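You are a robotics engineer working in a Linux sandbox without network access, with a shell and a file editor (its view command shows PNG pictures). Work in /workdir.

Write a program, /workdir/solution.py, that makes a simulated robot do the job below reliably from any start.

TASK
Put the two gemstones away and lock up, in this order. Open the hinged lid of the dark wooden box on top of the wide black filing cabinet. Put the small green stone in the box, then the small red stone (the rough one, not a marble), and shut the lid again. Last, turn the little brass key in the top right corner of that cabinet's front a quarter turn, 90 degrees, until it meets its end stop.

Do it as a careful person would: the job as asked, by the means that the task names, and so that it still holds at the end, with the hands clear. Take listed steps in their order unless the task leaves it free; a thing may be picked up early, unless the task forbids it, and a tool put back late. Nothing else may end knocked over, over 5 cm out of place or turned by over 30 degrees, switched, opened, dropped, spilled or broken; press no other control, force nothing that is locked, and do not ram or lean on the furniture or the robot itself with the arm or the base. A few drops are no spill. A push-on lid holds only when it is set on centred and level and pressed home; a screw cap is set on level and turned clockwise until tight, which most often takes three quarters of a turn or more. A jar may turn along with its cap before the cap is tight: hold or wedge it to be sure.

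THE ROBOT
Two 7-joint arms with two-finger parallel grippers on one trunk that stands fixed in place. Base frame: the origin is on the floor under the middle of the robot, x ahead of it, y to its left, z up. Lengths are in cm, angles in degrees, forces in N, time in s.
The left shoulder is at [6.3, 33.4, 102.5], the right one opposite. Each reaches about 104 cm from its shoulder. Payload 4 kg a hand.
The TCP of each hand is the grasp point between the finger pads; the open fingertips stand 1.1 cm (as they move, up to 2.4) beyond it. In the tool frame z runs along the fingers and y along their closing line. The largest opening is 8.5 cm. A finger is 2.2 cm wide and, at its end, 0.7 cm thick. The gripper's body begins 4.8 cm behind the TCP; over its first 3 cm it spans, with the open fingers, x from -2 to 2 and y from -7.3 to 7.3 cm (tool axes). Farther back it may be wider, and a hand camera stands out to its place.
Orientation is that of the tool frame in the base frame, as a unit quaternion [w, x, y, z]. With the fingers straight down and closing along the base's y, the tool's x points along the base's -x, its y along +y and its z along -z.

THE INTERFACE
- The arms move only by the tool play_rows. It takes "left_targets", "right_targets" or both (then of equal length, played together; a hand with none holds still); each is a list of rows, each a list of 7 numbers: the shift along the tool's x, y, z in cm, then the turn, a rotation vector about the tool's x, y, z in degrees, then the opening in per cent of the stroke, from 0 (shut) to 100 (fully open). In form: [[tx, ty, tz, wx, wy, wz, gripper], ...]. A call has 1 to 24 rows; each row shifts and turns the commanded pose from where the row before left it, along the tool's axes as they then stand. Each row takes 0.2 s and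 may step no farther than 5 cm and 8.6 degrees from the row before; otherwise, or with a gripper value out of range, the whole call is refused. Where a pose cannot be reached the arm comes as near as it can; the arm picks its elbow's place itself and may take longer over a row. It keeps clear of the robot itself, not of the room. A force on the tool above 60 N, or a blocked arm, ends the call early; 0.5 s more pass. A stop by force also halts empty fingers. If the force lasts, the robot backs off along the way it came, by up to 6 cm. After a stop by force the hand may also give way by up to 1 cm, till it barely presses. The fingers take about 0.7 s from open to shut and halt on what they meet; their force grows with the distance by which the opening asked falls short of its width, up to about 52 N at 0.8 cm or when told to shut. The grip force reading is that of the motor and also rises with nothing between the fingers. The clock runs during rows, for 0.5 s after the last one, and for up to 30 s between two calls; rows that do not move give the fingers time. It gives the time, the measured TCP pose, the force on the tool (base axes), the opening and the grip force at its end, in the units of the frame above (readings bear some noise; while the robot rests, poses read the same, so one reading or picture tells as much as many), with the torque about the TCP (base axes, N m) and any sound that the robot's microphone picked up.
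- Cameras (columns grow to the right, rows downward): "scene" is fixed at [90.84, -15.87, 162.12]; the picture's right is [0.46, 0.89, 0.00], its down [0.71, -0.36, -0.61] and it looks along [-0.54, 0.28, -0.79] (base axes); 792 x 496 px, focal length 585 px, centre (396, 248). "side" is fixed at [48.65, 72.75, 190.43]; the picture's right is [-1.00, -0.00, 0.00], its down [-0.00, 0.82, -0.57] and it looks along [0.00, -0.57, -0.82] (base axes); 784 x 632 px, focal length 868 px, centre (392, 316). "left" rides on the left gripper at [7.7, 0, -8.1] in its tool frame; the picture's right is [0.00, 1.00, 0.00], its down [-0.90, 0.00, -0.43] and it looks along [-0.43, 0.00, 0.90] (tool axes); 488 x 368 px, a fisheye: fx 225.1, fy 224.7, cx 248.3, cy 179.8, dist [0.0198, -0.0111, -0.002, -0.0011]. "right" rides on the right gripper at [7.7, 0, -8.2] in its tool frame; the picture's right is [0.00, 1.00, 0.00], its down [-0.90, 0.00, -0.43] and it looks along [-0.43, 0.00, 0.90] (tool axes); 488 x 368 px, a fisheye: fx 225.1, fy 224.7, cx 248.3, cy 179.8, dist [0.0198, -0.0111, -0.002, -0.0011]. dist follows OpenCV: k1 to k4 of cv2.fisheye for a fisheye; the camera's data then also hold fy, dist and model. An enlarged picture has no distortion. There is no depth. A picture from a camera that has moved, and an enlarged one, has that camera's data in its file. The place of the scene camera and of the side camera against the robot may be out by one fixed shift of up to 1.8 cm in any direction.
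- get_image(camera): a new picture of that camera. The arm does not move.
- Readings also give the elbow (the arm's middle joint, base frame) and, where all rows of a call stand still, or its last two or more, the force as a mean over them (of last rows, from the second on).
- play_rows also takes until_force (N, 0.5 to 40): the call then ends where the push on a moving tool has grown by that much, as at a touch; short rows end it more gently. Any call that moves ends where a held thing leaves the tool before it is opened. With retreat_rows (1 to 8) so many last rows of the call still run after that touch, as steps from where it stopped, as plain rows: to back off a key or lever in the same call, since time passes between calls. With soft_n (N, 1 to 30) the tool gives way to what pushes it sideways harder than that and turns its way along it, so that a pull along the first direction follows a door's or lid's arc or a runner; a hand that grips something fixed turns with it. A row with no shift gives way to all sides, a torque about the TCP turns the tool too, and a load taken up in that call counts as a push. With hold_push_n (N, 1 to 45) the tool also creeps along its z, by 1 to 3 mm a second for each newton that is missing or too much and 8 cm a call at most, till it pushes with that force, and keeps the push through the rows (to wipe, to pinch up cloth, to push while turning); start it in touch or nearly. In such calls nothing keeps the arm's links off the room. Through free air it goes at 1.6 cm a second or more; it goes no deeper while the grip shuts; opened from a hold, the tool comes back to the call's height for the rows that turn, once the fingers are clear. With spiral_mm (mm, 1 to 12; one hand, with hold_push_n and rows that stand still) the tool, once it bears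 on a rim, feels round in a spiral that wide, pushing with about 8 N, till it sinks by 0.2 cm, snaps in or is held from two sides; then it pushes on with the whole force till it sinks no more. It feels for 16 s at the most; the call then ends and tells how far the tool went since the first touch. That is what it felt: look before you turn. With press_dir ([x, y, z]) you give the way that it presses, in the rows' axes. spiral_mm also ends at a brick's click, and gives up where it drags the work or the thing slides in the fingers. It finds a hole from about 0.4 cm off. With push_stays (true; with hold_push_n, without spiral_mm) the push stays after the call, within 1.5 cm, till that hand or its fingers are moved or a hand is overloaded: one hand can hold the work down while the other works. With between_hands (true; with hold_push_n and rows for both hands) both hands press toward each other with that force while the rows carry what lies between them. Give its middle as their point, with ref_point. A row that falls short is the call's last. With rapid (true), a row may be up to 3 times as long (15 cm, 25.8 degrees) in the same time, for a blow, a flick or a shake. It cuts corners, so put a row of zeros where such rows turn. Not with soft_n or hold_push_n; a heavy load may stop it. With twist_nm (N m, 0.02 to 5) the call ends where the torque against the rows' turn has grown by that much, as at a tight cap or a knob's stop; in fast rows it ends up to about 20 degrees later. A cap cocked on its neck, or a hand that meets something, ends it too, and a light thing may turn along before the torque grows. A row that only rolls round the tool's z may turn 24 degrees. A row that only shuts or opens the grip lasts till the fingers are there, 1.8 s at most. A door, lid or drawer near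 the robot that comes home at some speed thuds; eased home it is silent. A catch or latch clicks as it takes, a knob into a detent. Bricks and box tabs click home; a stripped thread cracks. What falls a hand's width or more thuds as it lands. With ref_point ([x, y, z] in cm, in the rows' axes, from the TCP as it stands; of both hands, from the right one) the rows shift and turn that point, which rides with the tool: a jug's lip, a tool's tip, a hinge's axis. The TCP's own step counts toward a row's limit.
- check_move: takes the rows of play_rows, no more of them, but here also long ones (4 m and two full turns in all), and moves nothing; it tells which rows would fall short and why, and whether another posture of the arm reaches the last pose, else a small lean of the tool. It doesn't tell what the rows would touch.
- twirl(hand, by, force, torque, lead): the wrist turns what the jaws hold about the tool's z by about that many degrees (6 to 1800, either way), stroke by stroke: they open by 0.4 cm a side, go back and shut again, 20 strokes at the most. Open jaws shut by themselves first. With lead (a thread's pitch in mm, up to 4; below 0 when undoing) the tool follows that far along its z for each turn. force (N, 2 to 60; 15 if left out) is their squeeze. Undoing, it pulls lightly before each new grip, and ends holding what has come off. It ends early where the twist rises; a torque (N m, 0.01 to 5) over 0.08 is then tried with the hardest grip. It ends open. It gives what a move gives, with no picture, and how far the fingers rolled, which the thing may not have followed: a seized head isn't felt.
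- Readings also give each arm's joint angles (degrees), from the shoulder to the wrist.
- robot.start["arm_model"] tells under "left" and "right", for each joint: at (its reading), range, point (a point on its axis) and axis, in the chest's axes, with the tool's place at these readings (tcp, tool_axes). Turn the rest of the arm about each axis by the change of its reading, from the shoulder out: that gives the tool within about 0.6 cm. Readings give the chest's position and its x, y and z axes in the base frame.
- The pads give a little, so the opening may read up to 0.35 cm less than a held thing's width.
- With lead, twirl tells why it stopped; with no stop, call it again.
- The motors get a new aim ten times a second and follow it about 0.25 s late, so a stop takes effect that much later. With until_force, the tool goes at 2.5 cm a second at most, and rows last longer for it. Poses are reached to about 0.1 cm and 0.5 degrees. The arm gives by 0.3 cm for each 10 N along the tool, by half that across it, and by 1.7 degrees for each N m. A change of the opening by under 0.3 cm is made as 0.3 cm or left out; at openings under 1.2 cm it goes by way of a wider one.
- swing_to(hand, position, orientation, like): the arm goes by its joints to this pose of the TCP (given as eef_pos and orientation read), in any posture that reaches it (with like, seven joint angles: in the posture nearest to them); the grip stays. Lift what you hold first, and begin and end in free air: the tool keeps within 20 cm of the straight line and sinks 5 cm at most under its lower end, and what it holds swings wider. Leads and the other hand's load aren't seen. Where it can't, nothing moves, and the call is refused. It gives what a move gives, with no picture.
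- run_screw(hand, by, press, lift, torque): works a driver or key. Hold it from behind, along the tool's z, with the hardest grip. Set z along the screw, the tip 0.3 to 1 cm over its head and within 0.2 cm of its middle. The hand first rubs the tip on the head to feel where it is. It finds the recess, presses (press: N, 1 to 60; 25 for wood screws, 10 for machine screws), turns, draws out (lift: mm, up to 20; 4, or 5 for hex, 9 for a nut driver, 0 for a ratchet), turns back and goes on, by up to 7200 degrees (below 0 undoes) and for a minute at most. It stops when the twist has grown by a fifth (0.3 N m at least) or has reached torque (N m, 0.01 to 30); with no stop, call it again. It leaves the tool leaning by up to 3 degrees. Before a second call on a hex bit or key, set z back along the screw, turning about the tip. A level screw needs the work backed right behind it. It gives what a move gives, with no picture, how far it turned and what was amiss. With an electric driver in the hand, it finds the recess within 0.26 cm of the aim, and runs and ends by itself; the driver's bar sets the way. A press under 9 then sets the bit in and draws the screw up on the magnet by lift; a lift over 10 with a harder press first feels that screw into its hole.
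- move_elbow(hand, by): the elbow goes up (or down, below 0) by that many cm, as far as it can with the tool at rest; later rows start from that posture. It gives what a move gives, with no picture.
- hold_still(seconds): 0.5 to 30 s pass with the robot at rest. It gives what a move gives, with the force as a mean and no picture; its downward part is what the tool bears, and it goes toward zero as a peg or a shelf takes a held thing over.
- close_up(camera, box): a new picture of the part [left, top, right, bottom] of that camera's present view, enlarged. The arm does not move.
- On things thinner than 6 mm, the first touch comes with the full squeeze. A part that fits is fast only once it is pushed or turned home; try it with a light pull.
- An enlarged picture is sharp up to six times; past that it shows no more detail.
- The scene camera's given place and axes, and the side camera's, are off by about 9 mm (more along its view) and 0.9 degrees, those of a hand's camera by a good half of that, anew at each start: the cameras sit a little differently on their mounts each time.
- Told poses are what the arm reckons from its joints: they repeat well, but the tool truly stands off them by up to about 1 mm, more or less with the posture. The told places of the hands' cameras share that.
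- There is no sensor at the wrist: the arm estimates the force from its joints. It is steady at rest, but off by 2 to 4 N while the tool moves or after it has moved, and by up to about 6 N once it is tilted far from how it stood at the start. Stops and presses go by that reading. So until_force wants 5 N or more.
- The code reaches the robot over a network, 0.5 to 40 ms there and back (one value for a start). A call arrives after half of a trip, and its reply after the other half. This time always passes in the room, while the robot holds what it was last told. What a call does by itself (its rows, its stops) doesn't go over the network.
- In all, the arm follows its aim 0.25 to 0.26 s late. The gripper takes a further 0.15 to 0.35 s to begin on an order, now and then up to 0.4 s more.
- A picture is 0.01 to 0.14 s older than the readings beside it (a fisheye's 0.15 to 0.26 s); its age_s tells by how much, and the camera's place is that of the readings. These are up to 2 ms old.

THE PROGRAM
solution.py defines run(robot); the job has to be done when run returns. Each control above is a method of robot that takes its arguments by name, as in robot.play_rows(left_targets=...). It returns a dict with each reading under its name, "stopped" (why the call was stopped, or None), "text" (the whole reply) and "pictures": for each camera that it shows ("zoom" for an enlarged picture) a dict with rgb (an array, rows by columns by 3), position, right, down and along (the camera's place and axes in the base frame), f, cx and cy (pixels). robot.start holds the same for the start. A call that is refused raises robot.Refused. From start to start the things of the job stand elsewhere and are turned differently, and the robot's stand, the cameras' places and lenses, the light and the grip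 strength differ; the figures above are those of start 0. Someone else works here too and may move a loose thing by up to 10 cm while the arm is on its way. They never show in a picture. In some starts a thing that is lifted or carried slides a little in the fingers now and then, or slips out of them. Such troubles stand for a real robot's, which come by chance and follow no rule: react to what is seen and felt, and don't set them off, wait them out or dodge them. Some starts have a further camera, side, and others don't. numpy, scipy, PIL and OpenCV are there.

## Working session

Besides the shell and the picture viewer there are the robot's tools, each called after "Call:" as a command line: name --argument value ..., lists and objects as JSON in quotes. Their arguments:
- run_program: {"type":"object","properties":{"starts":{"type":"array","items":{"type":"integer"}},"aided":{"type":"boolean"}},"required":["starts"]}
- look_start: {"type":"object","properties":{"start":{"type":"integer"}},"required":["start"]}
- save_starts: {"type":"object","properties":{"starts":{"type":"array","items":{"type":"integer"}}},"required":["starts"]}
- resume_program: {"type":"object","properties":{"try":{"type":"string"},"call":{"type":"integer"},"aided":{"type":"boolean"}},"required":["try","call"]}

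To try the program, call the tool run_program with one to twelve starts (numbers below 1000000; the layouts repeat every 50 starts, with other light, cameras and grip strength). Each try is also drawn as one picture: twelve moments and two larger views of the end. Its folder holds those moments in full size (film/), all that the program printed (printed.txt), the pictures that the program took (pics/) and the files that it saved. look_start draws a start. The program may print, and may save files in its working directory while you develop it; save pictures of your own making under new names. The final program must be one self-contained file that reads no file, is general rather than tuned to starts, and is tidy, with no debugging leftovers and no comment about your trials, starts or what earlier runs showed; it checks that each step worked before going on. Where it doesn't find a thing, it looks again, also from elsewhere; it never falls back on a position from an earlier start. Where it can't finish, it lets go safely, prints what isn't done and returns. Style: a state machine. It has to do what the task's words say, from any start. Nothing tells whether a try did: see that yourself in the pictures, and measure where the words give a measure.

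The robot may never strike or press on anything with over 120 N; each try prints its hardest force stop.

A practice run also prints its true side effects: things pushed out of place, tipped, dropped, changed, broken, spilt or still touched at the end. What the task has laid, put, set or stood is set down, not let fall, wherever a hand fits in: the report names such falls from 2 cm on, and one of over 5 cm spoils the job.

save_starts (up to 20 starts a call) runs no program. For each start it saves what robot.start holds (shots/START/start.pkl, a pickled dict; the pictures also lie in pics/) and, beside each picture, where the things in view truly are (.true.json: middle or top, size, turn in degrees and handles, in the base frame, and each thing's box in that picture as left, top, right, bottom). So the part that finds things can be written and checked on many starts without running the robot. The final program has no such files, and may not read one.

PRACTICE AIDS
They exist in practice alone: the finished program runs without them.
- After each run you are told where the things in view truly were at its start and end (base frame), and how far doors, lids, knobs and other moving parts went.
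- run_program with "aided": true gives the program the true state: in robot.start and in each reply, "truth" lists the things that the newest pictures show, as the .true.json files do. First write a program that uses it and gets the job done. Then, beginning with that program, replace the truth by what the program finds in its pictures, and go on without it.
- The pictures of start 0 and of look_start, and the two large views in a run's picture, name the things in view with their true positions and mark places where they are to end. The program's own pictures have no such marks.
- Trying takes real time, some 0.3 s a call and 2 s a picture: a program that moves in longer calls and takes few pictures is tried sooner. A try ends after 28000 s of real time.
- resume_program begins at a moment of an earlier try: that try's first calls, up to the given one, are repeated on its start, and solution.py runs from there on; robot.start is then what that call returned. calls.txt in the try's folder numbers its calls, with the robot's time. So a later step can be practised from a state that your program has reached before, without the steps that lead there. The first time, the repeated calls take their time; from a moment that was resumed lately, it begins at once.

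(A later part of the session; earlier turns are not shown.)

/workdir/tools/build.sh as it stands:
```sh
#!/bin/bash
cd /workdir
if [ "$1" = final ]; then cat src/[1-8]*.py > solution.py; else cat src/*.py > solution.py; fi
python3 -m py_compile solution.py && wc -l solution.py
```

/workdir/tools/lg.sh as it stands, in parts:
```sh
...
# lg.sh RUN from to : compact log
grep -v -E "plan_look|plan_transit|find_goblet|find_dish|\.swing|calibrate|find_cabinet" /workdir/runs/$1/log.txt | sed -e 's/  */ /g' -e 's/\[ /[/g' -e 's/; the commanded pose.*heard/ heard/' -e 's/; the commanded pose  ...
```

Call:
run_program --starts '[40,41,42,43,44,45,46,47,48,49]' --aided false

```text
start 40: the program ran to its end; ended at 314 s after 202 calls; force stops 0; side effects: none; picture: runs/024_start40/film.png
truly, at the start (base frame, cm): keepsake box lid middle [60.0, -17.3, 82.8], turned to -0.0 degrees (shut 0.0, open 100.0); malachite stone middle [60.5, 1.1, 72.9], turned 49.0 degrees; keepsake box middle [60.0, -17.3, 77.0], turned 95.0 degrees; jasper stone middle [73.5, 13.9, 72.9], turned -39.0 degrees; filing cabinet key middle [48.9, -18.5, 70.1], turned to -0.0 degrees (shut 0.0, open 90.0)
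truly, at the end (base frame, cm): keepsake box lid middle [59.9, -17.2, 82.8], turned to -0.0 degrees (shut 0.0, open 100.0); malachite stone middle [60.9, -14.9, 73.6], turned 43.0 degrees; keepsake box middle [59.9, -17.2, 77.0], turned 94.0 degrees; jasper stone middle [58.4, -17.6, 73.7], turned -25.0 degrees; filing cabinet key middle [48.9, -18.5, 70.1], turned to 90.0 degrees (shut 0.0, open 90.0)
truly, parts that move: keepsake box lid turns from 0 (shut) to 100 (open) degrees: -0 at the start, -0 to 96.8 on the way, -0 at the end; filing cabinet key turns from 0 (shut) to 90 (open) degrees: -0 at the start, -0 to 90 on the way, 90 at the end; wide filing cabinet upper drawer slides from 0 (shut) to 496 (open) mm: 0 at the start, 0 to 0 on the way, 0 at the end; narrow filing cabinet top drawer slides from 0 (shut) to 368 (open) mm: 0 at the start, 0 to 0 on the way, 0 at the end
pick_stone: the stone is not in the fingers
Done.

start 41: the program ran to its end; ended at 287 s after 177 calls; force stops 0; side effects: none; picture: runs/024_start41/film.png
truly, at the start (base frame, cm): keepsake box lid middle [69.0, -10.0, 82.8], turned to -0.0 degrees (shut 0.0, open 100.0); malachite stone middle [70.1, 13.4, 72.9], turned 84.0 degrees; keepsake box middle [69.0, -10.0, 77.0], turned 147.0 degrees; jasper stone middle [67.5, 7.0, 72.9], turned -31.0 degrees; filing cabinet key middle [58.9, -13.5, 70.1], turned to -0.0 degrees (shut 0.0, open 90.0)
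truly, at the end (base frame, cm): keepsake box lid middle [69.0, -9.9, 82.8], turned to -0.0 degrees (shut 0.0, open 100.0); malachite stone middle [71.1, -11.8, 73.6], turned 106.0 degrees; keepsake box middle [69.0, -9.9, 77.0], turned 147.0 degrees; jasper stone middle [66.8, -9.3, 73.6], turned 9.0 degrees; filing cabinet key middle [58.9, -13.5, 70.1], turned to 90.0 degrees (shut 0.0, open 90.0)
truly, parts that move: keepsake box lid turns from 0 (shut) to 100 (open) degrees: -0 at the start, -0 to 97.2 on the way, -0 at the end; filing cabinet key turns from 0 (shut) to 90 (open) degrees: -0 at the start, -0 to 90 on the way, 90 at the end; wide filing cabinet upper drawer slides from 0 (shut) to 496 (open) mm: 0 at the start, 0 to 0 on the way, 0 at the end
Done.

start 42: the program ran to its end; ended at 301 s after 181 calls; force stops 0; side effects: none; picture: runs/024_start42/film.png
truly, at the start (base frame, cm): keepsake box lid middle [74.3, -3.3, 82.8], turned to -0.0 degrees (shut 0.0, open 100.0); malachite stone middle [75.6, 24.1, 72.9], turned 166.0 degrees; keepsake box middle [74.3, -3.3, 77.0], turned -15.0 degrees; jasper stone middle [68.5, 17.3, 72.9], turned -146.0 degrees; filing cabinet key middle [58.9, -8.5, 70.1], turned to -0.0 degrees (shut 0.0, open 90.0)
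truly, at the end (base frame, cm): keepsake box lid middle [74.4, -3.2, 82.8], turned to -0.0 degrees (shut 0.0, open 100.0); malachite stone middle [76.7, -0.3, 73.8], turned 119.0 degrees; keepsake box middle [74.4, -3.2, 77.0], turned -15.0 degrees; jasper stone middle [76.1, -3.7, 73.6], turned 118.0 degrees; filing cabinet key middle [58.9, -8.5, 70.1], turned to 90.0 degrees (shut 0.0, open 90.0)
truly, parts that move: keepsake box lid turns from 0 (shut) to 100 (open) degrees: -0 at the start, -0 to 96.8 on the way, -0 at the end; filing cabinet key turns from 0 (shut) to 90 (open) degrees: -0 at the start, -0 to 90 on the way, 90 at the end; wide filing cabinet upper drawer slides from 0 (shut) to 496 (open) mm: 0 at the start, 0 to 0 on the way, 0 at the end
Done.

start 43: the program ran to its end; ended at 284 s after 175 calls; force stops 0; side effects: none; picture: runs/024_start43/film.png
truly, at the start (base frame, cm): keepsake box lid middle [80.3, -16.1, 82.8], turned to -0.0 degrees (shut 0.0, open 100.0); malachite stone middle [67.0, -20.0, 72.9], turned -29.0 degrees; keepsake box middle [80.3, -16.1, 77.0], turned -42.0 degrees; jasper stone middle [61.8, 10.0, 72.9], turned -158.0 degrees; filing cabinet key middle [53.9, -18.5, 70.1], turned to -0.0 degrees (shut 0.0, open 90.0)
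truly, at the end (base frame, cm): keepsake box lid middle [80.4, -15.8, 82.8], turned to -0.0 degrees (shut 0.0, open 100.0); malachite stone middle [85.8, -15.2, 73.8], turned -10.0 degrees; keepsake box middle [80.5, -15.7, 77.0], turned -41.0 degrees; jasper stone middle [81.8, -15.9, 73.6], turned 177.0 degrees; filing cabinet key middle [53.9, -18.5, 70.1], turned to 90.0 degrees (shut 0.0, open 90.0)
truly, parts that move: keepsake box lid turns from 0 (shut) to 100 (open) degrees: -0 at the start, -0 to 96.5 on the way, -0 at the end; filing cabinet key turns from 0 (shut) to 90 (open) degrees: -0 at the start, -0 to 90 on the way, 90 at the end; wide filing cabinet upper drawer slides from 0 (shut) to 496 (open) mm: 0 at the start, 0 to 0 on the way, 0 at the end
Done.

start 44: the program ran to its end; ended at 299 s after 184 calls; force stops 0; side effects: none; picture: runs/024_start44/film.png
truly, at the start (base frame, cm): keepsake box lid middle [82.9, -5.2, 82.8], turned to -0.0 degrees (shut 0.0, open 100.0); malachite stone middle [66.8, -3.8, 72.9], turned 41.0 degrees; keepsake box middle [82.9, -5.2, 77.0], turned -20.0 degrees; jasper stone middle [80.2, 22.5, 72.9], turned 29.0 degrees; filing cabinet key middle [58.9, -8.5, 70.1], turned to -0.0 degrees (shut 0.0, open 90.0)
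truly, at the end (base frame, cm): keepsake box lid middle [82.9, -5.2, 82.8], turned to -0.0 degrees (shut 0.0, open 100.0); malachite stone middle [87.9, -3.9, 73.8], turned -2.0 degrees; keepsake box middle [82.9, -5.2, 77.0], turned -20.0 degrees; jasper stone middle [84.6, -4.3, 73.8], turned 47.0 degrees; filing cabinet key middle [58.9, -8.5, 70.1], turned to 90.0 degrees (shut 0.0, open 90.0)
truly, parts that move: keepsake box lid turns from 0 (shut) to 100 (open) degrees: -0 at the start, -0 to 95.7 on the way, -0 at the end; filing cabinet key turns from 0 (shut) to 90 (open) degrees: -0 at the start, -0 to 90 on the way, 90 at the end; wide filing cabinet upper drawer slides from 0 (shut) to 496 (open) mm: 0 at the start, 0 to 0 on the way, 0 at the end
Done.

start 45: the program ran to its end; ended at 332 s after 205 calls; force stops 0; side effects: none; picture: runs/024_start45/film.png
truly, at the start (base frame, cm): keepsake box lid middle [65.5, -3.7, 82.8], turned to -0.0 degrees (shut 0.0, open 100.0); malachite stone middle [61.5, 16.1, 72.9], turned 126.0 degrees; keepsake box middle [65.5, -3.7, 77.0], turned -155.0 degrees; jasper stone middle [67.6, 19.1, 72.9], turned -42.0 degrees; filing cabinet key middle [48.9, -13.5, 70.1], turned to -0.0 degrees (shut 0.0, open 90.0); marble middle [55.9, 24.0, 73.2], turned 0.0 degrees; marble middle [55.9, 26.0, 73.2], turned 0.0 degrees; marble middle [57.7, 25.0, 73.2], turned 0.0 degrees; small dish middle [56.5, 25.0, 72.9], turned 0.0 degrees
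truly, at the end (base frame, cm): keepsake box lid middle [65.3, -3.9, 82.8], turned to -0.0 degrees (shut 0.0, open 100.0); malachite stone middle [68.0, -4.5, 73.8], turned 144.0 degrees; keepsake box middle [65.3, -3.9, 77.0], turned -153.0 degrees; jasper stone middle [64.4, -4.4, 73.6], turned 76.0 degrees; filing cabinet key middle [48.9, -13.5, 70.1], turned to 90.0 degrees (shut 0.0, open 90.0)
truly, parts that move: keepsake box lid turns from 0 (shut) to 100 (open) degrees: -0 at the start, -0 to 97.9 on the way, -0 at the end; filing cabinet key turns from 0 (shut) to 90 (open) degrees: -0 at the start, -0 to 90 on the way, 90 at the end; wide filing cabinet upper drawer slides from 0 (shut) to 496 (open) mm: 0 at the start, 0 to 0 on the way, 0 at the end
pick_stone: the red stone is not where it was
Done.

start 46: the program ran to its end; ended at 342 s after 213 calls; force stops 0; side effects: none; picture: runs/024_start46/film.png
truly, at the start (base frame, cm): keepsake box lid middle [80.5, -6.9, 82.8], turned to -0.0 degrees (shut 0.0, open 100.0); malachite stone middle [68.3, 8.2, 72.9], turned 142.0 degrees; keepsake box middle [80.5, -6.9, 77.0], turned 82.0 degrees; jasper stone middle [69.4, 20.0, 72.9], turned -24.0 degrees; filing cabinet key middle [58.9, -8.5, 70.1], turned to -0.0 degrees (shut 0.0, open 90.0)
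truly, at the end (base frame, cm): keepsake box lid middle [80.4, -6.7, 82.8], turned to -0.0 degrees (shut 0.0, open 100.0); malachite stone middle [84.9, -3.0, 73.8], turned 14.0 degrees; keepsake box middle [80.4, -6.7, 77.0], turned 81.0 degrees; jasper stone middle [81.9, -4.8, 73.6], turned -41.0 degrees; filing cabinet key middle [58.9, -8.5, 70.1], turned to 90.0 degrees (shut 0.0, open 90.0)
truly, parts that move: keepsake box lid turns from 0 (shut) to 100 (open) degrees: -0 at the start, -0 to 97.2 on the way, -0 at the end; filing cabinet key turns from 0 (shut) to 90 (open) degrees: -0 at the start, -0 to 90 on the way, 90 at the end; wide filing cabinet upper drawer slides from 0 (shut) to 496 (open) mm: 0 at the start, 0 to 0 on the way, 0 at the end
pick_stone: the green stone is not where it was
Done.

start 47: the program ran to its end; ended at 370 s after 226 calls; force stops 0; side effects: none; picture: runs/024_start47/film.png
truly, at the start (base frame, cm): keepsake box lid middle [70.9, -2.3, 82.8], turned to -0.0 degrees (shut 0.0, open 100.0); malachite stone middle [75.6, 16.5, 72.9], turned 169.0 degrees; keepsake box middle [70.9, -2.3, 77.0], turned -177.0 degrees; jasper stone middle [87.6, 18.0, 72.9], turned 50.0 degrees; filing cabinet key middle [58.9, -13.5, 70.1], turned to -0.0 degrees (shut 0.0, open 90.0)
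truly, at the end (base frame, cm): keepsake box lid middle [70.8, -2.5, 82.8], turned to -0.0 degrees (shut 0.0, open 100.0); malachite stone middle [73.1, -5.3, 73.8], turned 118.0 degrees; keepsake box middle [70.8, -2.5, 77.0], turned -177.0 degrees; jasper stone middle [70.5, -2.2, 73.6], turned -12.0 degrees; filing cabinet key middle [58.9, -13.5, 70.1], turned to 90.0 degrees (shut 0.0, open 90.0)
truly, parts that move: keepsake box lid turns from 0 (shut) to 100 (open) degrees: -0 at the start, -0 to 96.9 on the way, -0 at the end; filing cabinet key turns from 0 (shut) to 90 (open) degrees: -0 at the start, -0 to 90 on the way, 90 at the end; wide filing cabinet upper drawer slides from 0 (shut) to 496 (open) mm: 0 at the start, 0 to 0 on the way, 0 at the end
stow_stone: the box is not where it was
stow_stone: the box is not where it was
stow_stone: the box is not where it was
stow_stone: the box is not where it was
Done.

start 48: the program ran to its end; ended at 302 s after 183 calls; force stops 0; side effects: none; picture: runs/024_start48/film.png
truly, at the start (base frame, cm): keepsake box lid middle [63.7, -6.1, 82.8], turned to -0.0 degrees (shut 0.0, open 100.0); malachite stone middle [62.3, 12.7, 72.9], turned -11.0 degrees; keepsake box middle [63.7, -6.1, 77.0], turned 160.0 degrees; jasper stone middle [80.6, 22.6, 72.9], turned 32.0 degrees; filing cabinet key middle [48.9, -8.5, 70.1], turned to -0.0 degrees (shut 0.0, open 90.0)
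truly, at the end (base frame, cm): keepsake box lid middle [63.4, -6.3, 82.8], turned to -0.0 degrees (shut 0.0, open 100.0); malachite stone middle [64.8, -9.6, 73.8], turned -77.0 degrees; keepsake box middle [63.3, -6.3, 77.0], turned 159.0 degrees; jasper stone middle [61.4, -5.8, 73.6], turned -22.0 degrees; filing cabinet key middle [48.9, -8.5, 70.1], turned to 90.0 degrees (shut 0.0, open 90.0); marble middle [55.9, 31.0, 73.2], turned 0.0 degrees; marble middle [55.9, 29.0, 73.2], turned 0.0 degrees
truly, parts that move: keepsake box lid turns from 0 (shut) to 100 (open) degrees: -0 at the start, -0 to 96.7 on the way, -0 at the end; filing cabinet key turns from 0 (shut) to 90 (open) degrees: -0 at the start, -0 to 90 on the way, 90 at the end; wide filing cabinet upper drawer slides from 0 (shut) to 496 (open) mm: 0 at the start, 0 to 0 on the way, 0 at the end
Done.

start 49: the program ran to its end; ended at 399 s after 239 calls; force stops 0; side effects: none; picture: runs/024_start49/film.png
truly, at the start (base frame, cm): keepsake box lid middle [88.6, -11.9, 82.8], turned to -0.0 degrees (shut 0.0, open 100.0); malachite stone middle [63.0, 13.1, 72.9], turned -172.0 degrees; keepsake box middle [88.6, -11.9, 77.0], turned 90.0 degrees; jasper stone middle [62.9, -3.2, 72.9], turned -24.0 degrees; filing cabinet key middle [53.9, -13.5, 70.1], turned to -0.0 degrees (shut 0.0, open 90.0)
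truly, at the end (base frame, cm): keepsake box lid middle [88.4, -11.4, 82.8], turned to -0.0 degrees (shut 0.0, open 100.0); malachite stone middle [92.0, -7.6, 73.8], turned -144.0 degrees; keepsake box middle [88.4, -11.4, 77.0], turned 90.0 degrees; jasper stone middle [89.3, -9.9, 73.6], turned 50.0 degrees; filing cabinet key middle [53.9, -13.5, 70.1], turned to 90.0 degrees (shut 0.0, open 90.0)
truly, parts that move: keepsake box lid turns from 0 (shut) to 100 (open) degrees: -0 at the start, -0 to 98 on the way, -0 at the end; filing cabinet key turns from 0 (shut) to 90 (open) degrees: -0 at the start, -0 to 90 on the way, 90 at the end; wide filing cabinet upper drawer slides from 0 (shut) to 496 (open) mm: 0 at the start, 0 to 0 on the way, 0 at the end
stow_stone: the right arm was stopped on its way (stopped (right hand): the held thing left the tool; the commanded pose is now the measured one)
Done.
```

```bash
cd /workdir; cp solution.py /tmp/solution_024.py; ls runs/024_start47 runs/024_start47/pics | head -120 | tr '\n' ' '; echo; sed -n 95,175p runs/024_start47/calls.txt | cut -c1-130
```

```text
runs/024_start47: calls.txt film film.png pics printed.txt solution.py  runs/024_start47/pics: 000_left.json 000_left.png 000_right.json 000_right.png 000_scene.json 000_scene.png 000_side.json 000_side.png 006_zoom.json 006_zoom.png 010_zoom.json 010_zoom.png 012_right.json 012_right.png 019_zoom.json 019_zoom.png 022_zoom.json 022_zoom.png 025_left.json 025_left.png 030_right.json 030_right.png 033_right.json 033_right.png 037_right.json 037_right.png 038_zoom.json 038_zoom.png 043_zoom.json 043_zoom.png 044_right.json 044_right.png 048_zoom.json 048_zoom.png 063_right.json 063_right.png 064_zoom.json 064_zoom.png 068_zoom.json 068_zoom.png 073_zoom.json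 073_zoom.png 078_zoom.json 078_zoom.png 089_right.json 089_right.png 090_zoom.json 090_zoom.png 100_right.json 100_right.png 101_zoom.json 101_zoom.png 105_zoom.json 105_zoom.png 117_zoom.json 117_zoom.png 122_zoom.json 122_zoom.png 132_left.json 132_left.png 133_zoom.json 133_zoom.png 138_left.json 138_left.png 139_zoom.json 139_zoom.png 143_left.json 143_left.png 144_zoom.json 144_zoom.png 148_left.json 148_left.png 149_zoom.json 149_zoom.png 153_left.json 153_left.png 154_zoom.json 154_zoom.png 162_left.json 162_left.png 163_zoom.json 163_zoom.png 170_left.json 170_left.png 171_zoom.json 171_zoom.png 175_left.json 175_left.png 176_zoom.json 176_zoom.png 180_left.json 180_left.png 181_zoom.json 181_zoom.png 190_left.json 190_left.png 191_zoom.json 191_zoom.png 200_zoom.json 200_zoom.png 201_right.json 201_right.png 204_zoom.json 204_zoom.png 219_right.json 219_right.png 220_zoom.json 220_zoom.png 225_zoom.json 225_zoom.png 230_zoom.json 
95 149.0 s close_up
96 151.1 s play_rows
97 153.0 s play_rows
98 154.0 s hold_still
99 154.0 s close_up
100 155.9 s play_rows
101 157.2 s play_rows
102 158.9 s play_rows
103 162.4 s swing_to
104 166.5 s swing_to
105 167.7 s swing_to
106 169.0 s swing_to
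107 170.0 s hold_still
108 170.0 s get_image
109 170.0 s close_up
110 172.6 s hold_still
111 176.7 s swing_to
112 177.7 s hold_still
113 177.7 s get_image
114 177.7 s close_up
115 184.3 s swing_to
116 185.3 s hold_still
117 185.3 s get_image
118 185.4 s close_up
119 188.1 s hold_still
120 192.3 s swing_to
121 193.3 s hold_still
122 193.3 s get_image
123 193.3 s close_up
124 199.3 s swing_to
125 200.3 s hold_still
126 200.4 s get_image
127 200.4 s close_up
128 203.1 s hold_still
129 208.5 s swing_to
130 209.4 s swing_to
131 210.4 s swing_to
132 211.3 s swing_to
133 212.3 s hold_still
134 212.3 s get_image
135 212.3 s close_up
136 217.9 s swing_to
137 218.8 s swing_to
138 219.8 s swing_to
139 220.8 s swing_to
140 221.8 s hold_still
141 221.8 s get_image
142 221.8 s close_up
143 224.3 s hold_still
144 229.4 s swing_to
145 230.4 s hold_still
146 230.4 s get_image
147 230.4 s close_up
148 237.1 s swing_to
149 238.1 s hold_still
150 238.1 s get_image
151 238.2 s close_up
152 241.3 s play_rows
153 245.0 s play_rows
154 246.1 s play_rows
155 248.1 s play_rows
156 250.2 s swing_to
157 251.8 s play_rows
158 252.8 s hold_still
159 252.8 s get_image
160 252.8 s close_up
161 257.1 s swing_to
162 259.5 s swing_to
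163 262.4 s swing_to
164 264.4 s swing_to
165 266.6 s swing_to
166 268.1 s play_rows
167 269.1 s hold_still
168 269.1 s close_up
169 269.1 s get_image
170 271.9 s play_rows
171 272.9 s hold_still
172 272.9 s close_up
173 275.4 s check_move
174 277.8 s play_rows
175 279.1 s play_rows
```

View /workdir/runs/024_start47/film.png

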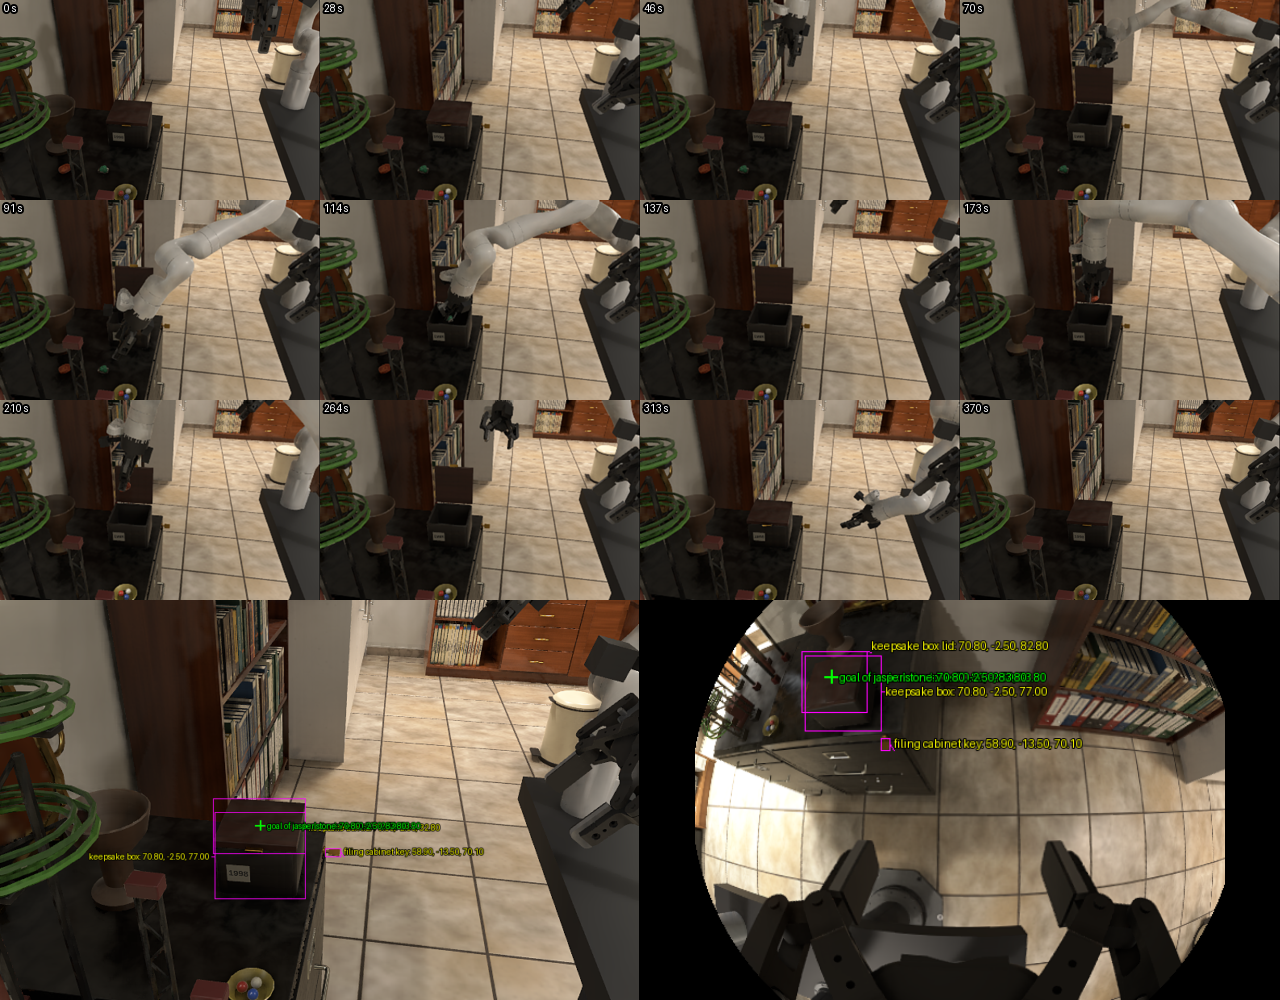

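```bash
cd /workdir; python3 - <<'E'
import cv2,numpy as np
d='runs/024_start47/pics/'
ns=['132_left','133_zoom','143_left','144_zoom','170_left','171_zoom','180_left','181_zoom']
ims=[]
for n in ns:
    im=cv2.imread(d+n+'.png'); im=(255*(im/255.)**0.55).astype(np.uint8)
    h=368; im=cv2.resize(im,(int(im.shape[1]*h/im.shape[0]),h)); cv2.putText(im,n,(5,18),0,.6,(0,255,255),1); ims.append(im)
rows=[np.hstack(ims[i:i+4]) for i in (0,4)]
cv2.imwrite('view/s47.jpg',np.vstack(rows))
E
grep -n "" runs/024_start40/calls.txt | sed -n 55,110p | cut -d: -f2 | tr '\n' ';' | cut -c1-1500
```

```text
55 87.7 s swing_to;56 88.8 s hold_still;57 88.8 s close_up;58 95.5 s swing_to;59 96.8 s play_rows;60 97.8 s hold_still;61 97.9 s close_up;62 99.0 s play_rows;63 101.2 s play_rows;64 102.2 s hold_still;65 102.2 s close_up;66 103.6 s play_rows;67 105.0 s play_rows;68 106.8 s play_rows;69 107.8 s hold_still;70 110.2 s swing_to;71 111.7 s play_rows;72 112.7 s hold_still;73 112.8 s get_image;74 112.8 s close_up;75 116.9 s swing_to;76 118.0 s hold_still;77 118.0 s get_image;78 121.1 s swing_to;79 122.1 s hold_still;80 122.2 s close_up;81 125.8 s swing_to;82 127.1 s play_rows;83 128.2 s hold_still;84 128.2 s close_up;85 129.5 s play_rows;86 131.3 s play_rows;87 132.3 s hold_still;88 132.3 s close_up;89 133.5 s play_rows;90 134.8 s play_rows;91 136.6 s play_rows;92 140.3 s swing_to;93 141.8 s swing_to;94 143.6 s swing_to;95 144.7 s swing_to;96 145.7 s hold_still;97 145.8 s get_image;98 145.8 s close_up;99 148.7 s play_rows;100 152.5 s play_rows;101 154.0 s play_rows;102 156.2 s play_rows;103 158.5 s swing_to;104 159.9 s play_rows;105 160.9 s hold_still;106 160.9 s get_image;107 161.0 s close_up;108 165.4 s swing_to;109 168.0 s swing_to;110 169.0 s hold_still;
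```

View /workdir/view/s47.jpg

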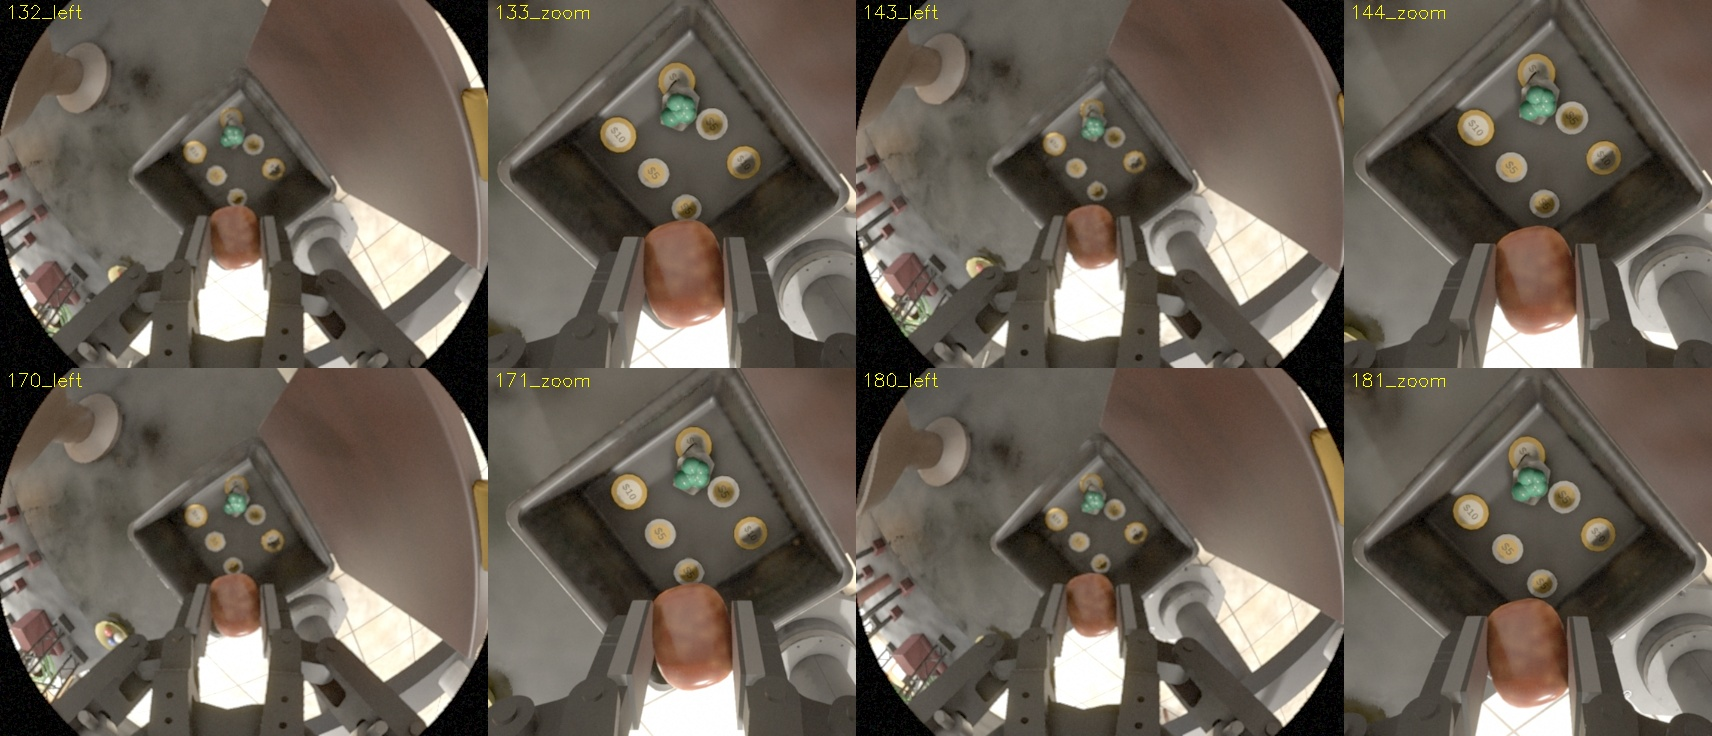

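View /workdir/runs/024_start49/film.png

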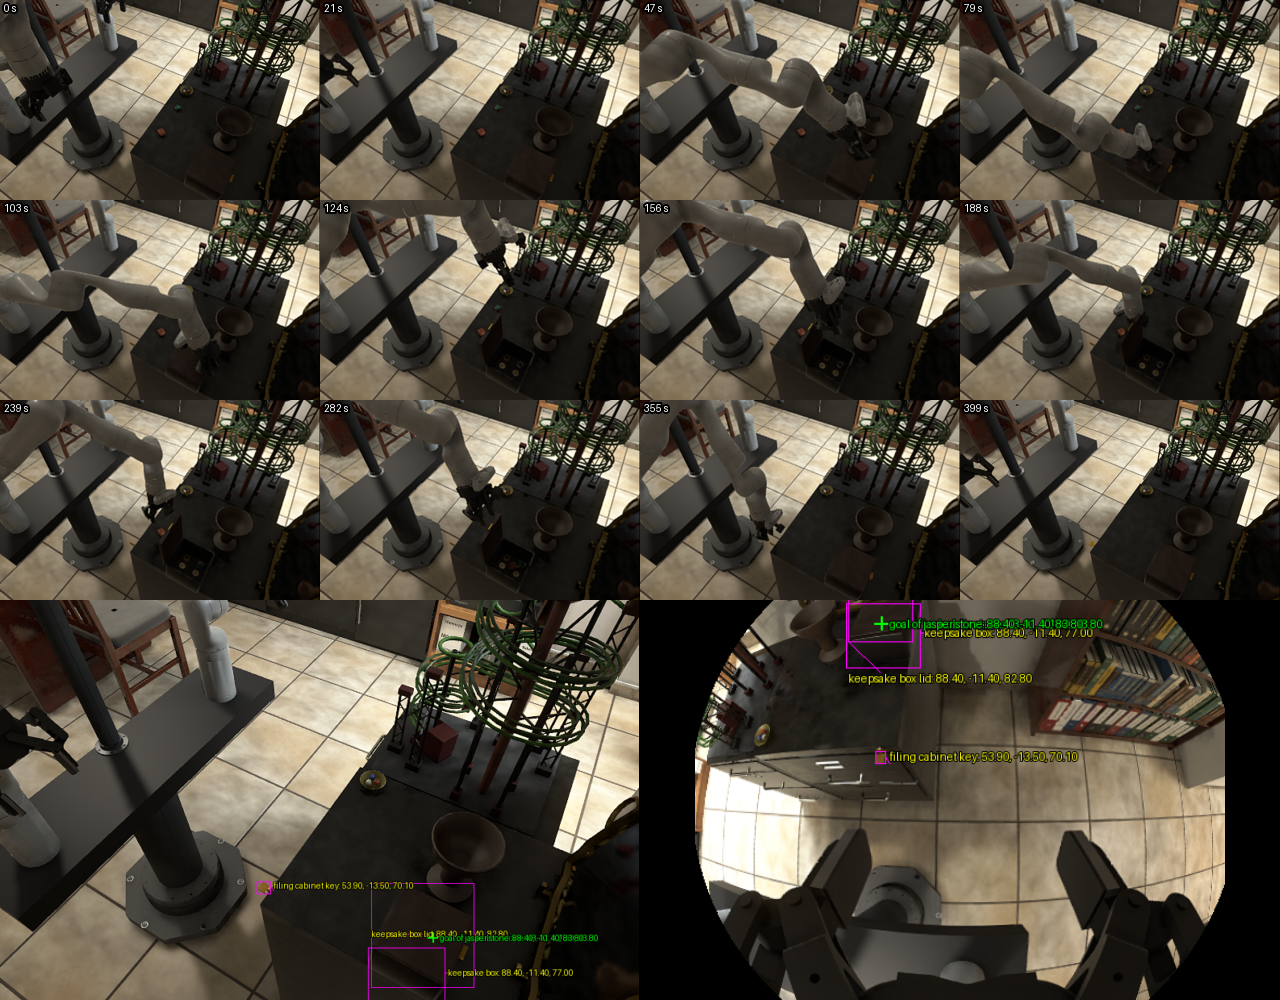

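View /workdir/runs/024_start40/film.png

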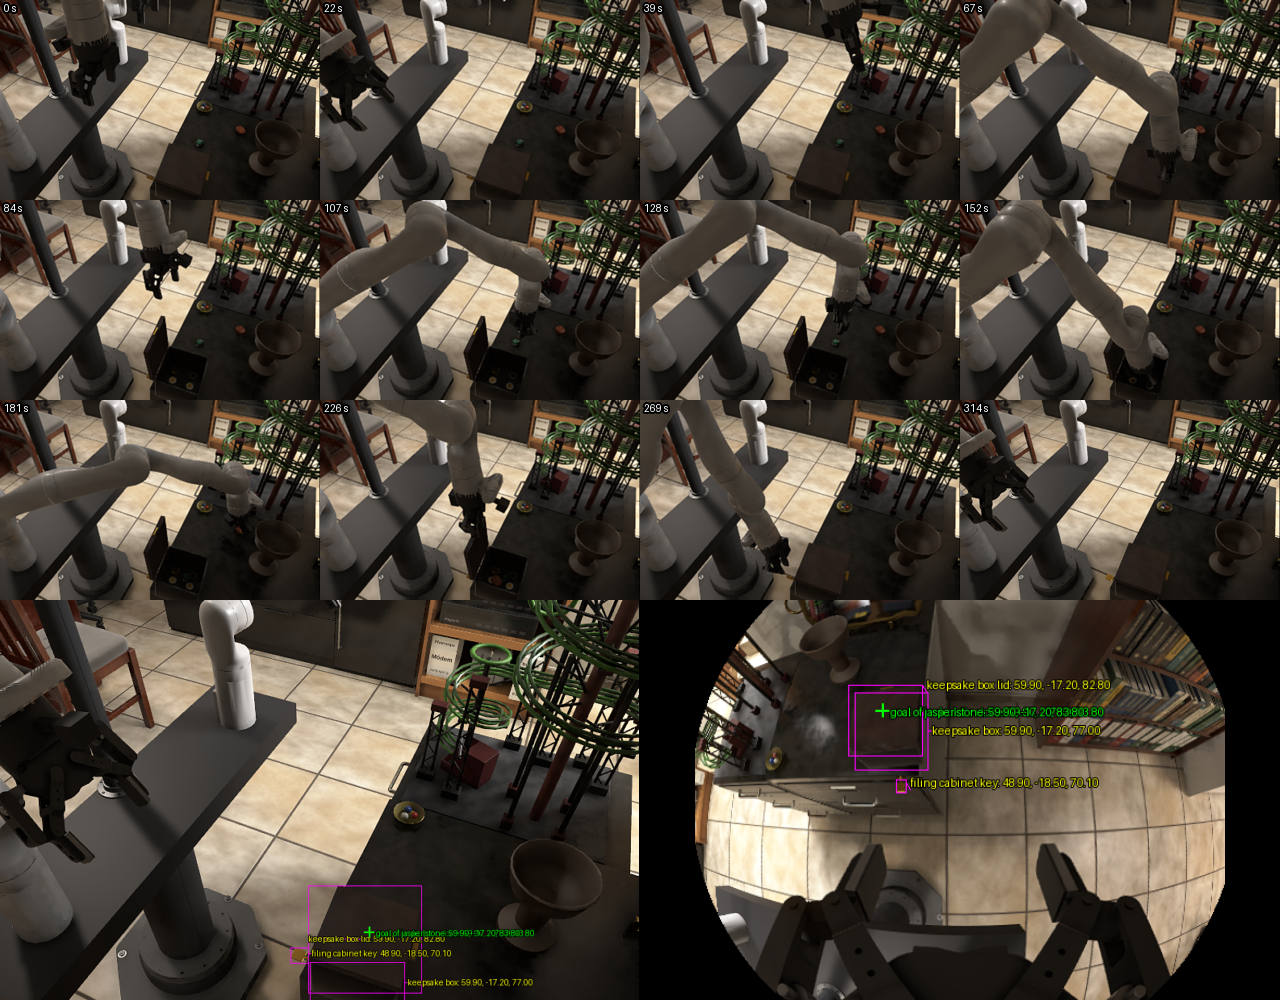

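```bash
cd /workdir; tools/build.sh
```

```text
2298 solution.py
```

Call:
run_program --starts '[47,97,49,40]' --aided true

```text
start 47: the program ran to its end; ended at 305 s after 184 calls; force stops 0; side effects: none; picture: runs/025_start47/film.png
truly, at the start (base frame, cm): keepsake box lid middle [70.9, -2.3, 82.8], turned to -0.0 degrees (shut 0.0, open 100.0); malachite stone middle [75.6, 16.5, 72.9], turned 169.0 degrees; keepsake box middle [70.9, -2.3, 77.0], turned -177.0 degrees; jasper stone middle [87.6, 18.0, 72.9], turned 50.0 degrees; filing cabinet key middle [58.9, -13.5, 70.1], turned to -0.0 degrees (shut 0.0, open 90.0)
truly, at the end (base frame, cm): keepsake box lid middle [70.9, -2.2, 82.8], turned to -0.0 degrees (shut 0.0, open 100.0); malachite stone middle [73.4, -4.3, 73.8], turned 115.0 degrees; keepsake box middle [70.9, -2.2, 77.0], turned -178.0 degrees; jasper stone middle [70.1, -2.0, 73.6], turned -32.0 degrees; filing cabinet key middle [58.9, -13.5, 70.1], turned to 90.0 degrees (shut 0.0, open 90.0)
truly, parts that move: keepsake box lid turns from 0 (shut) to 100 (open) degrees: -0 at the start, -0 to 98.5 on the way, -0 at the end; filing cabinet key turns from 0 (shut) to 90 (open) degrees: -0 at the start, -0 to 90 on the way, 90 at the end; wide filing cabinet upper drawer slides from 0 (shut) to 496 (open) mm: 0 at the start, 0 to 0 on the way, 0 at the end
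Done.

start 97: the program ran to its end; ended at 311 s after 186 calls; force stops 0; side effects: none; picture: runs/025_start97/film.png
truly, at the start (base frame, cm): keepsake box lid middle [70.9, -2.3, 82.8], turned to -0.0 degrees (shut 0.0, open 100.0); malachite stone middle [75.6, 16.5, 72.9], turned 169.0 degrees; keepsake box middle [70.9, -2.3, 77.0], turned -177.0 degrees; jasper stone middle [87.6, 18.0, 72.9], turned 50.0 degrees; filing cabinet key middle [58.9, -13.5, 70.1], turned to -0.0 degrees (shut 0.0, open 90.0)
truly, at the end (base frame, cm): keepsake box lid middle [71.2, -2.0, 82.8], turned to -0.0 degrees (shut 0.0, open 100.0); malachite stone middle [73.6, -3.9, 73.8], turned 121.0 degrees; keepsake box middle [71.2, -2.1, 77.0], turned -177.0 degrees; jasper stone middle [69.7, -2.3, 73.6], turned -7.0 degrees; filing cabinet key middle [58.9, -13.5, 70.1], turned to 90.0 degrees (shut 0.0, open 90.0)
truly, parts that move: keepsake box lid turns from 0 (shut) to 100 (open) degrees: -0 at the start, -0 to 97.7 on the way, -0 at the end; filing cabinet key turns from 0 (shut) to 90 (open) degrees: -0 at the start, -0 to 90 on the way, 90 at the end; wide filing cabinet upper drawer slides from 0 (shut) to 496 (open) mm: 0 at the start, 0 to 0 on the way, 0 at the end
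Done.

start 49: the program ran to its end; ended at 377 s after 225 calls; force stops 0; side effects: none; picture: runs/025_start49/film.png
truly, at the start (base frame, cm): keepsake box lid middle [88.6, -11.9, 82.8], turned to -0.0 degrees (shut 0.0, open 100.0); malachite stone middle [63.0, 13.1, 72.9], turned -172.0 degrees; keepsake box middle [88.6, -11.9, 77.0], turned 90.0 degrees; jasper stone middle [62.9, -3.2, 72.9], turned -24.0 degrees; filing cabinet key middle [53.9, -13.5, 70.1], turned to -0.0 degrees (shut 0.0, open 90.0)
truly, at the end (base frame, cm): keepsake box lid middle [88.3, -11.4, 82.8], turned to -0.0 degrees (shut 0.0, open 100.0); malachite stone middle [90.9, -8.4, 73.8], turned -152.0 degrees; keepsake box middle [88.3, -11.4, 77.0], turned 90.0 degrees; jasper stone middle [88.2, -9.6, 73.8], turned 97.0 degrees; filing cabinet key middle [53.9, -13.5, 70.1], turned to 90.0 degrees (shut 0.0, open 90.0)
truly, parts that move: keepsake box lid turns from 0 (shut) to 100 (open) degrees: -0 at the start, -0 to 97 on the way, -0 at the end; filing cabinet key turns from 0 (shut) to 90 (open) degrees: -0 at the start, -0 to 90 on the way, 90 at the end; wide filing cabinet upper drawer slides from 0 (shut) to 496 (open) mm: 0 at the start, 0 to 0 on the way, 0 at the end
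Done.

start 40: the program ran to its end; ended at 282 s after 177 calls; force stops 0; side effects: none; picture: runs/025_start40/film.png
truly, at the start (base frame, cm): keepsake box lid middle [60.0, -17.3, 82.8], turned to -0.0 degrees (shut 0.0, open 100.0); malachite stone middle [60.5, 1.1, 72.9], turned 49.0 degrees; keepsake box middle [60.0, -17.3, 77.0], turned 95.0 degrees; jasper stone middle [73.5, 13.9, 72.9], turned -39.0 degrees; filing cabinet key middle [48.9, -18.5, 70.1], turned to -0.0 degrees (shut 0.0, open 90.0)
truly, at the end (base frame, cm): keepsake box lid middle [59.9, -17.2, 82.8], turned to -0.0 degrees (shut 0.0, open 100.0); malachite stone middle [57.9, -15.6, 73.8], turned 135.0 degrees; keepsake box middle [59.9, -17.2, 77.0], turned 94.0 degrees; jasper stone middle [61.0, -18.0, 73.6], turned -113.0 degrees; filing cabinet key middle [48.9, -18.5, 70.1], turned to 90.0 degrees (shut 0.0, open 90.0)
truly, parts that move: keepsake box lid turns from 0 (shut) to 100 (open) degrees: -0 at the start, -0 to 97.7 on the way, -0 at the end; filing cabinet key turns from 0 (shut) to 90 (open) degrees: -0 at the start, -0 to 90 on the way, 90 at the end; wide filing cabinet upper drawer slides from 0 (shut) to 496 (open) mm: 0 at the start, 0 to 0 on the way, 0 at the end; narrow filing cabinet top drawer slides from 0 (shut) to 368 (open) mm: 0 at the start, 0 to 0 on the way, 0 at the end
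Done.
```

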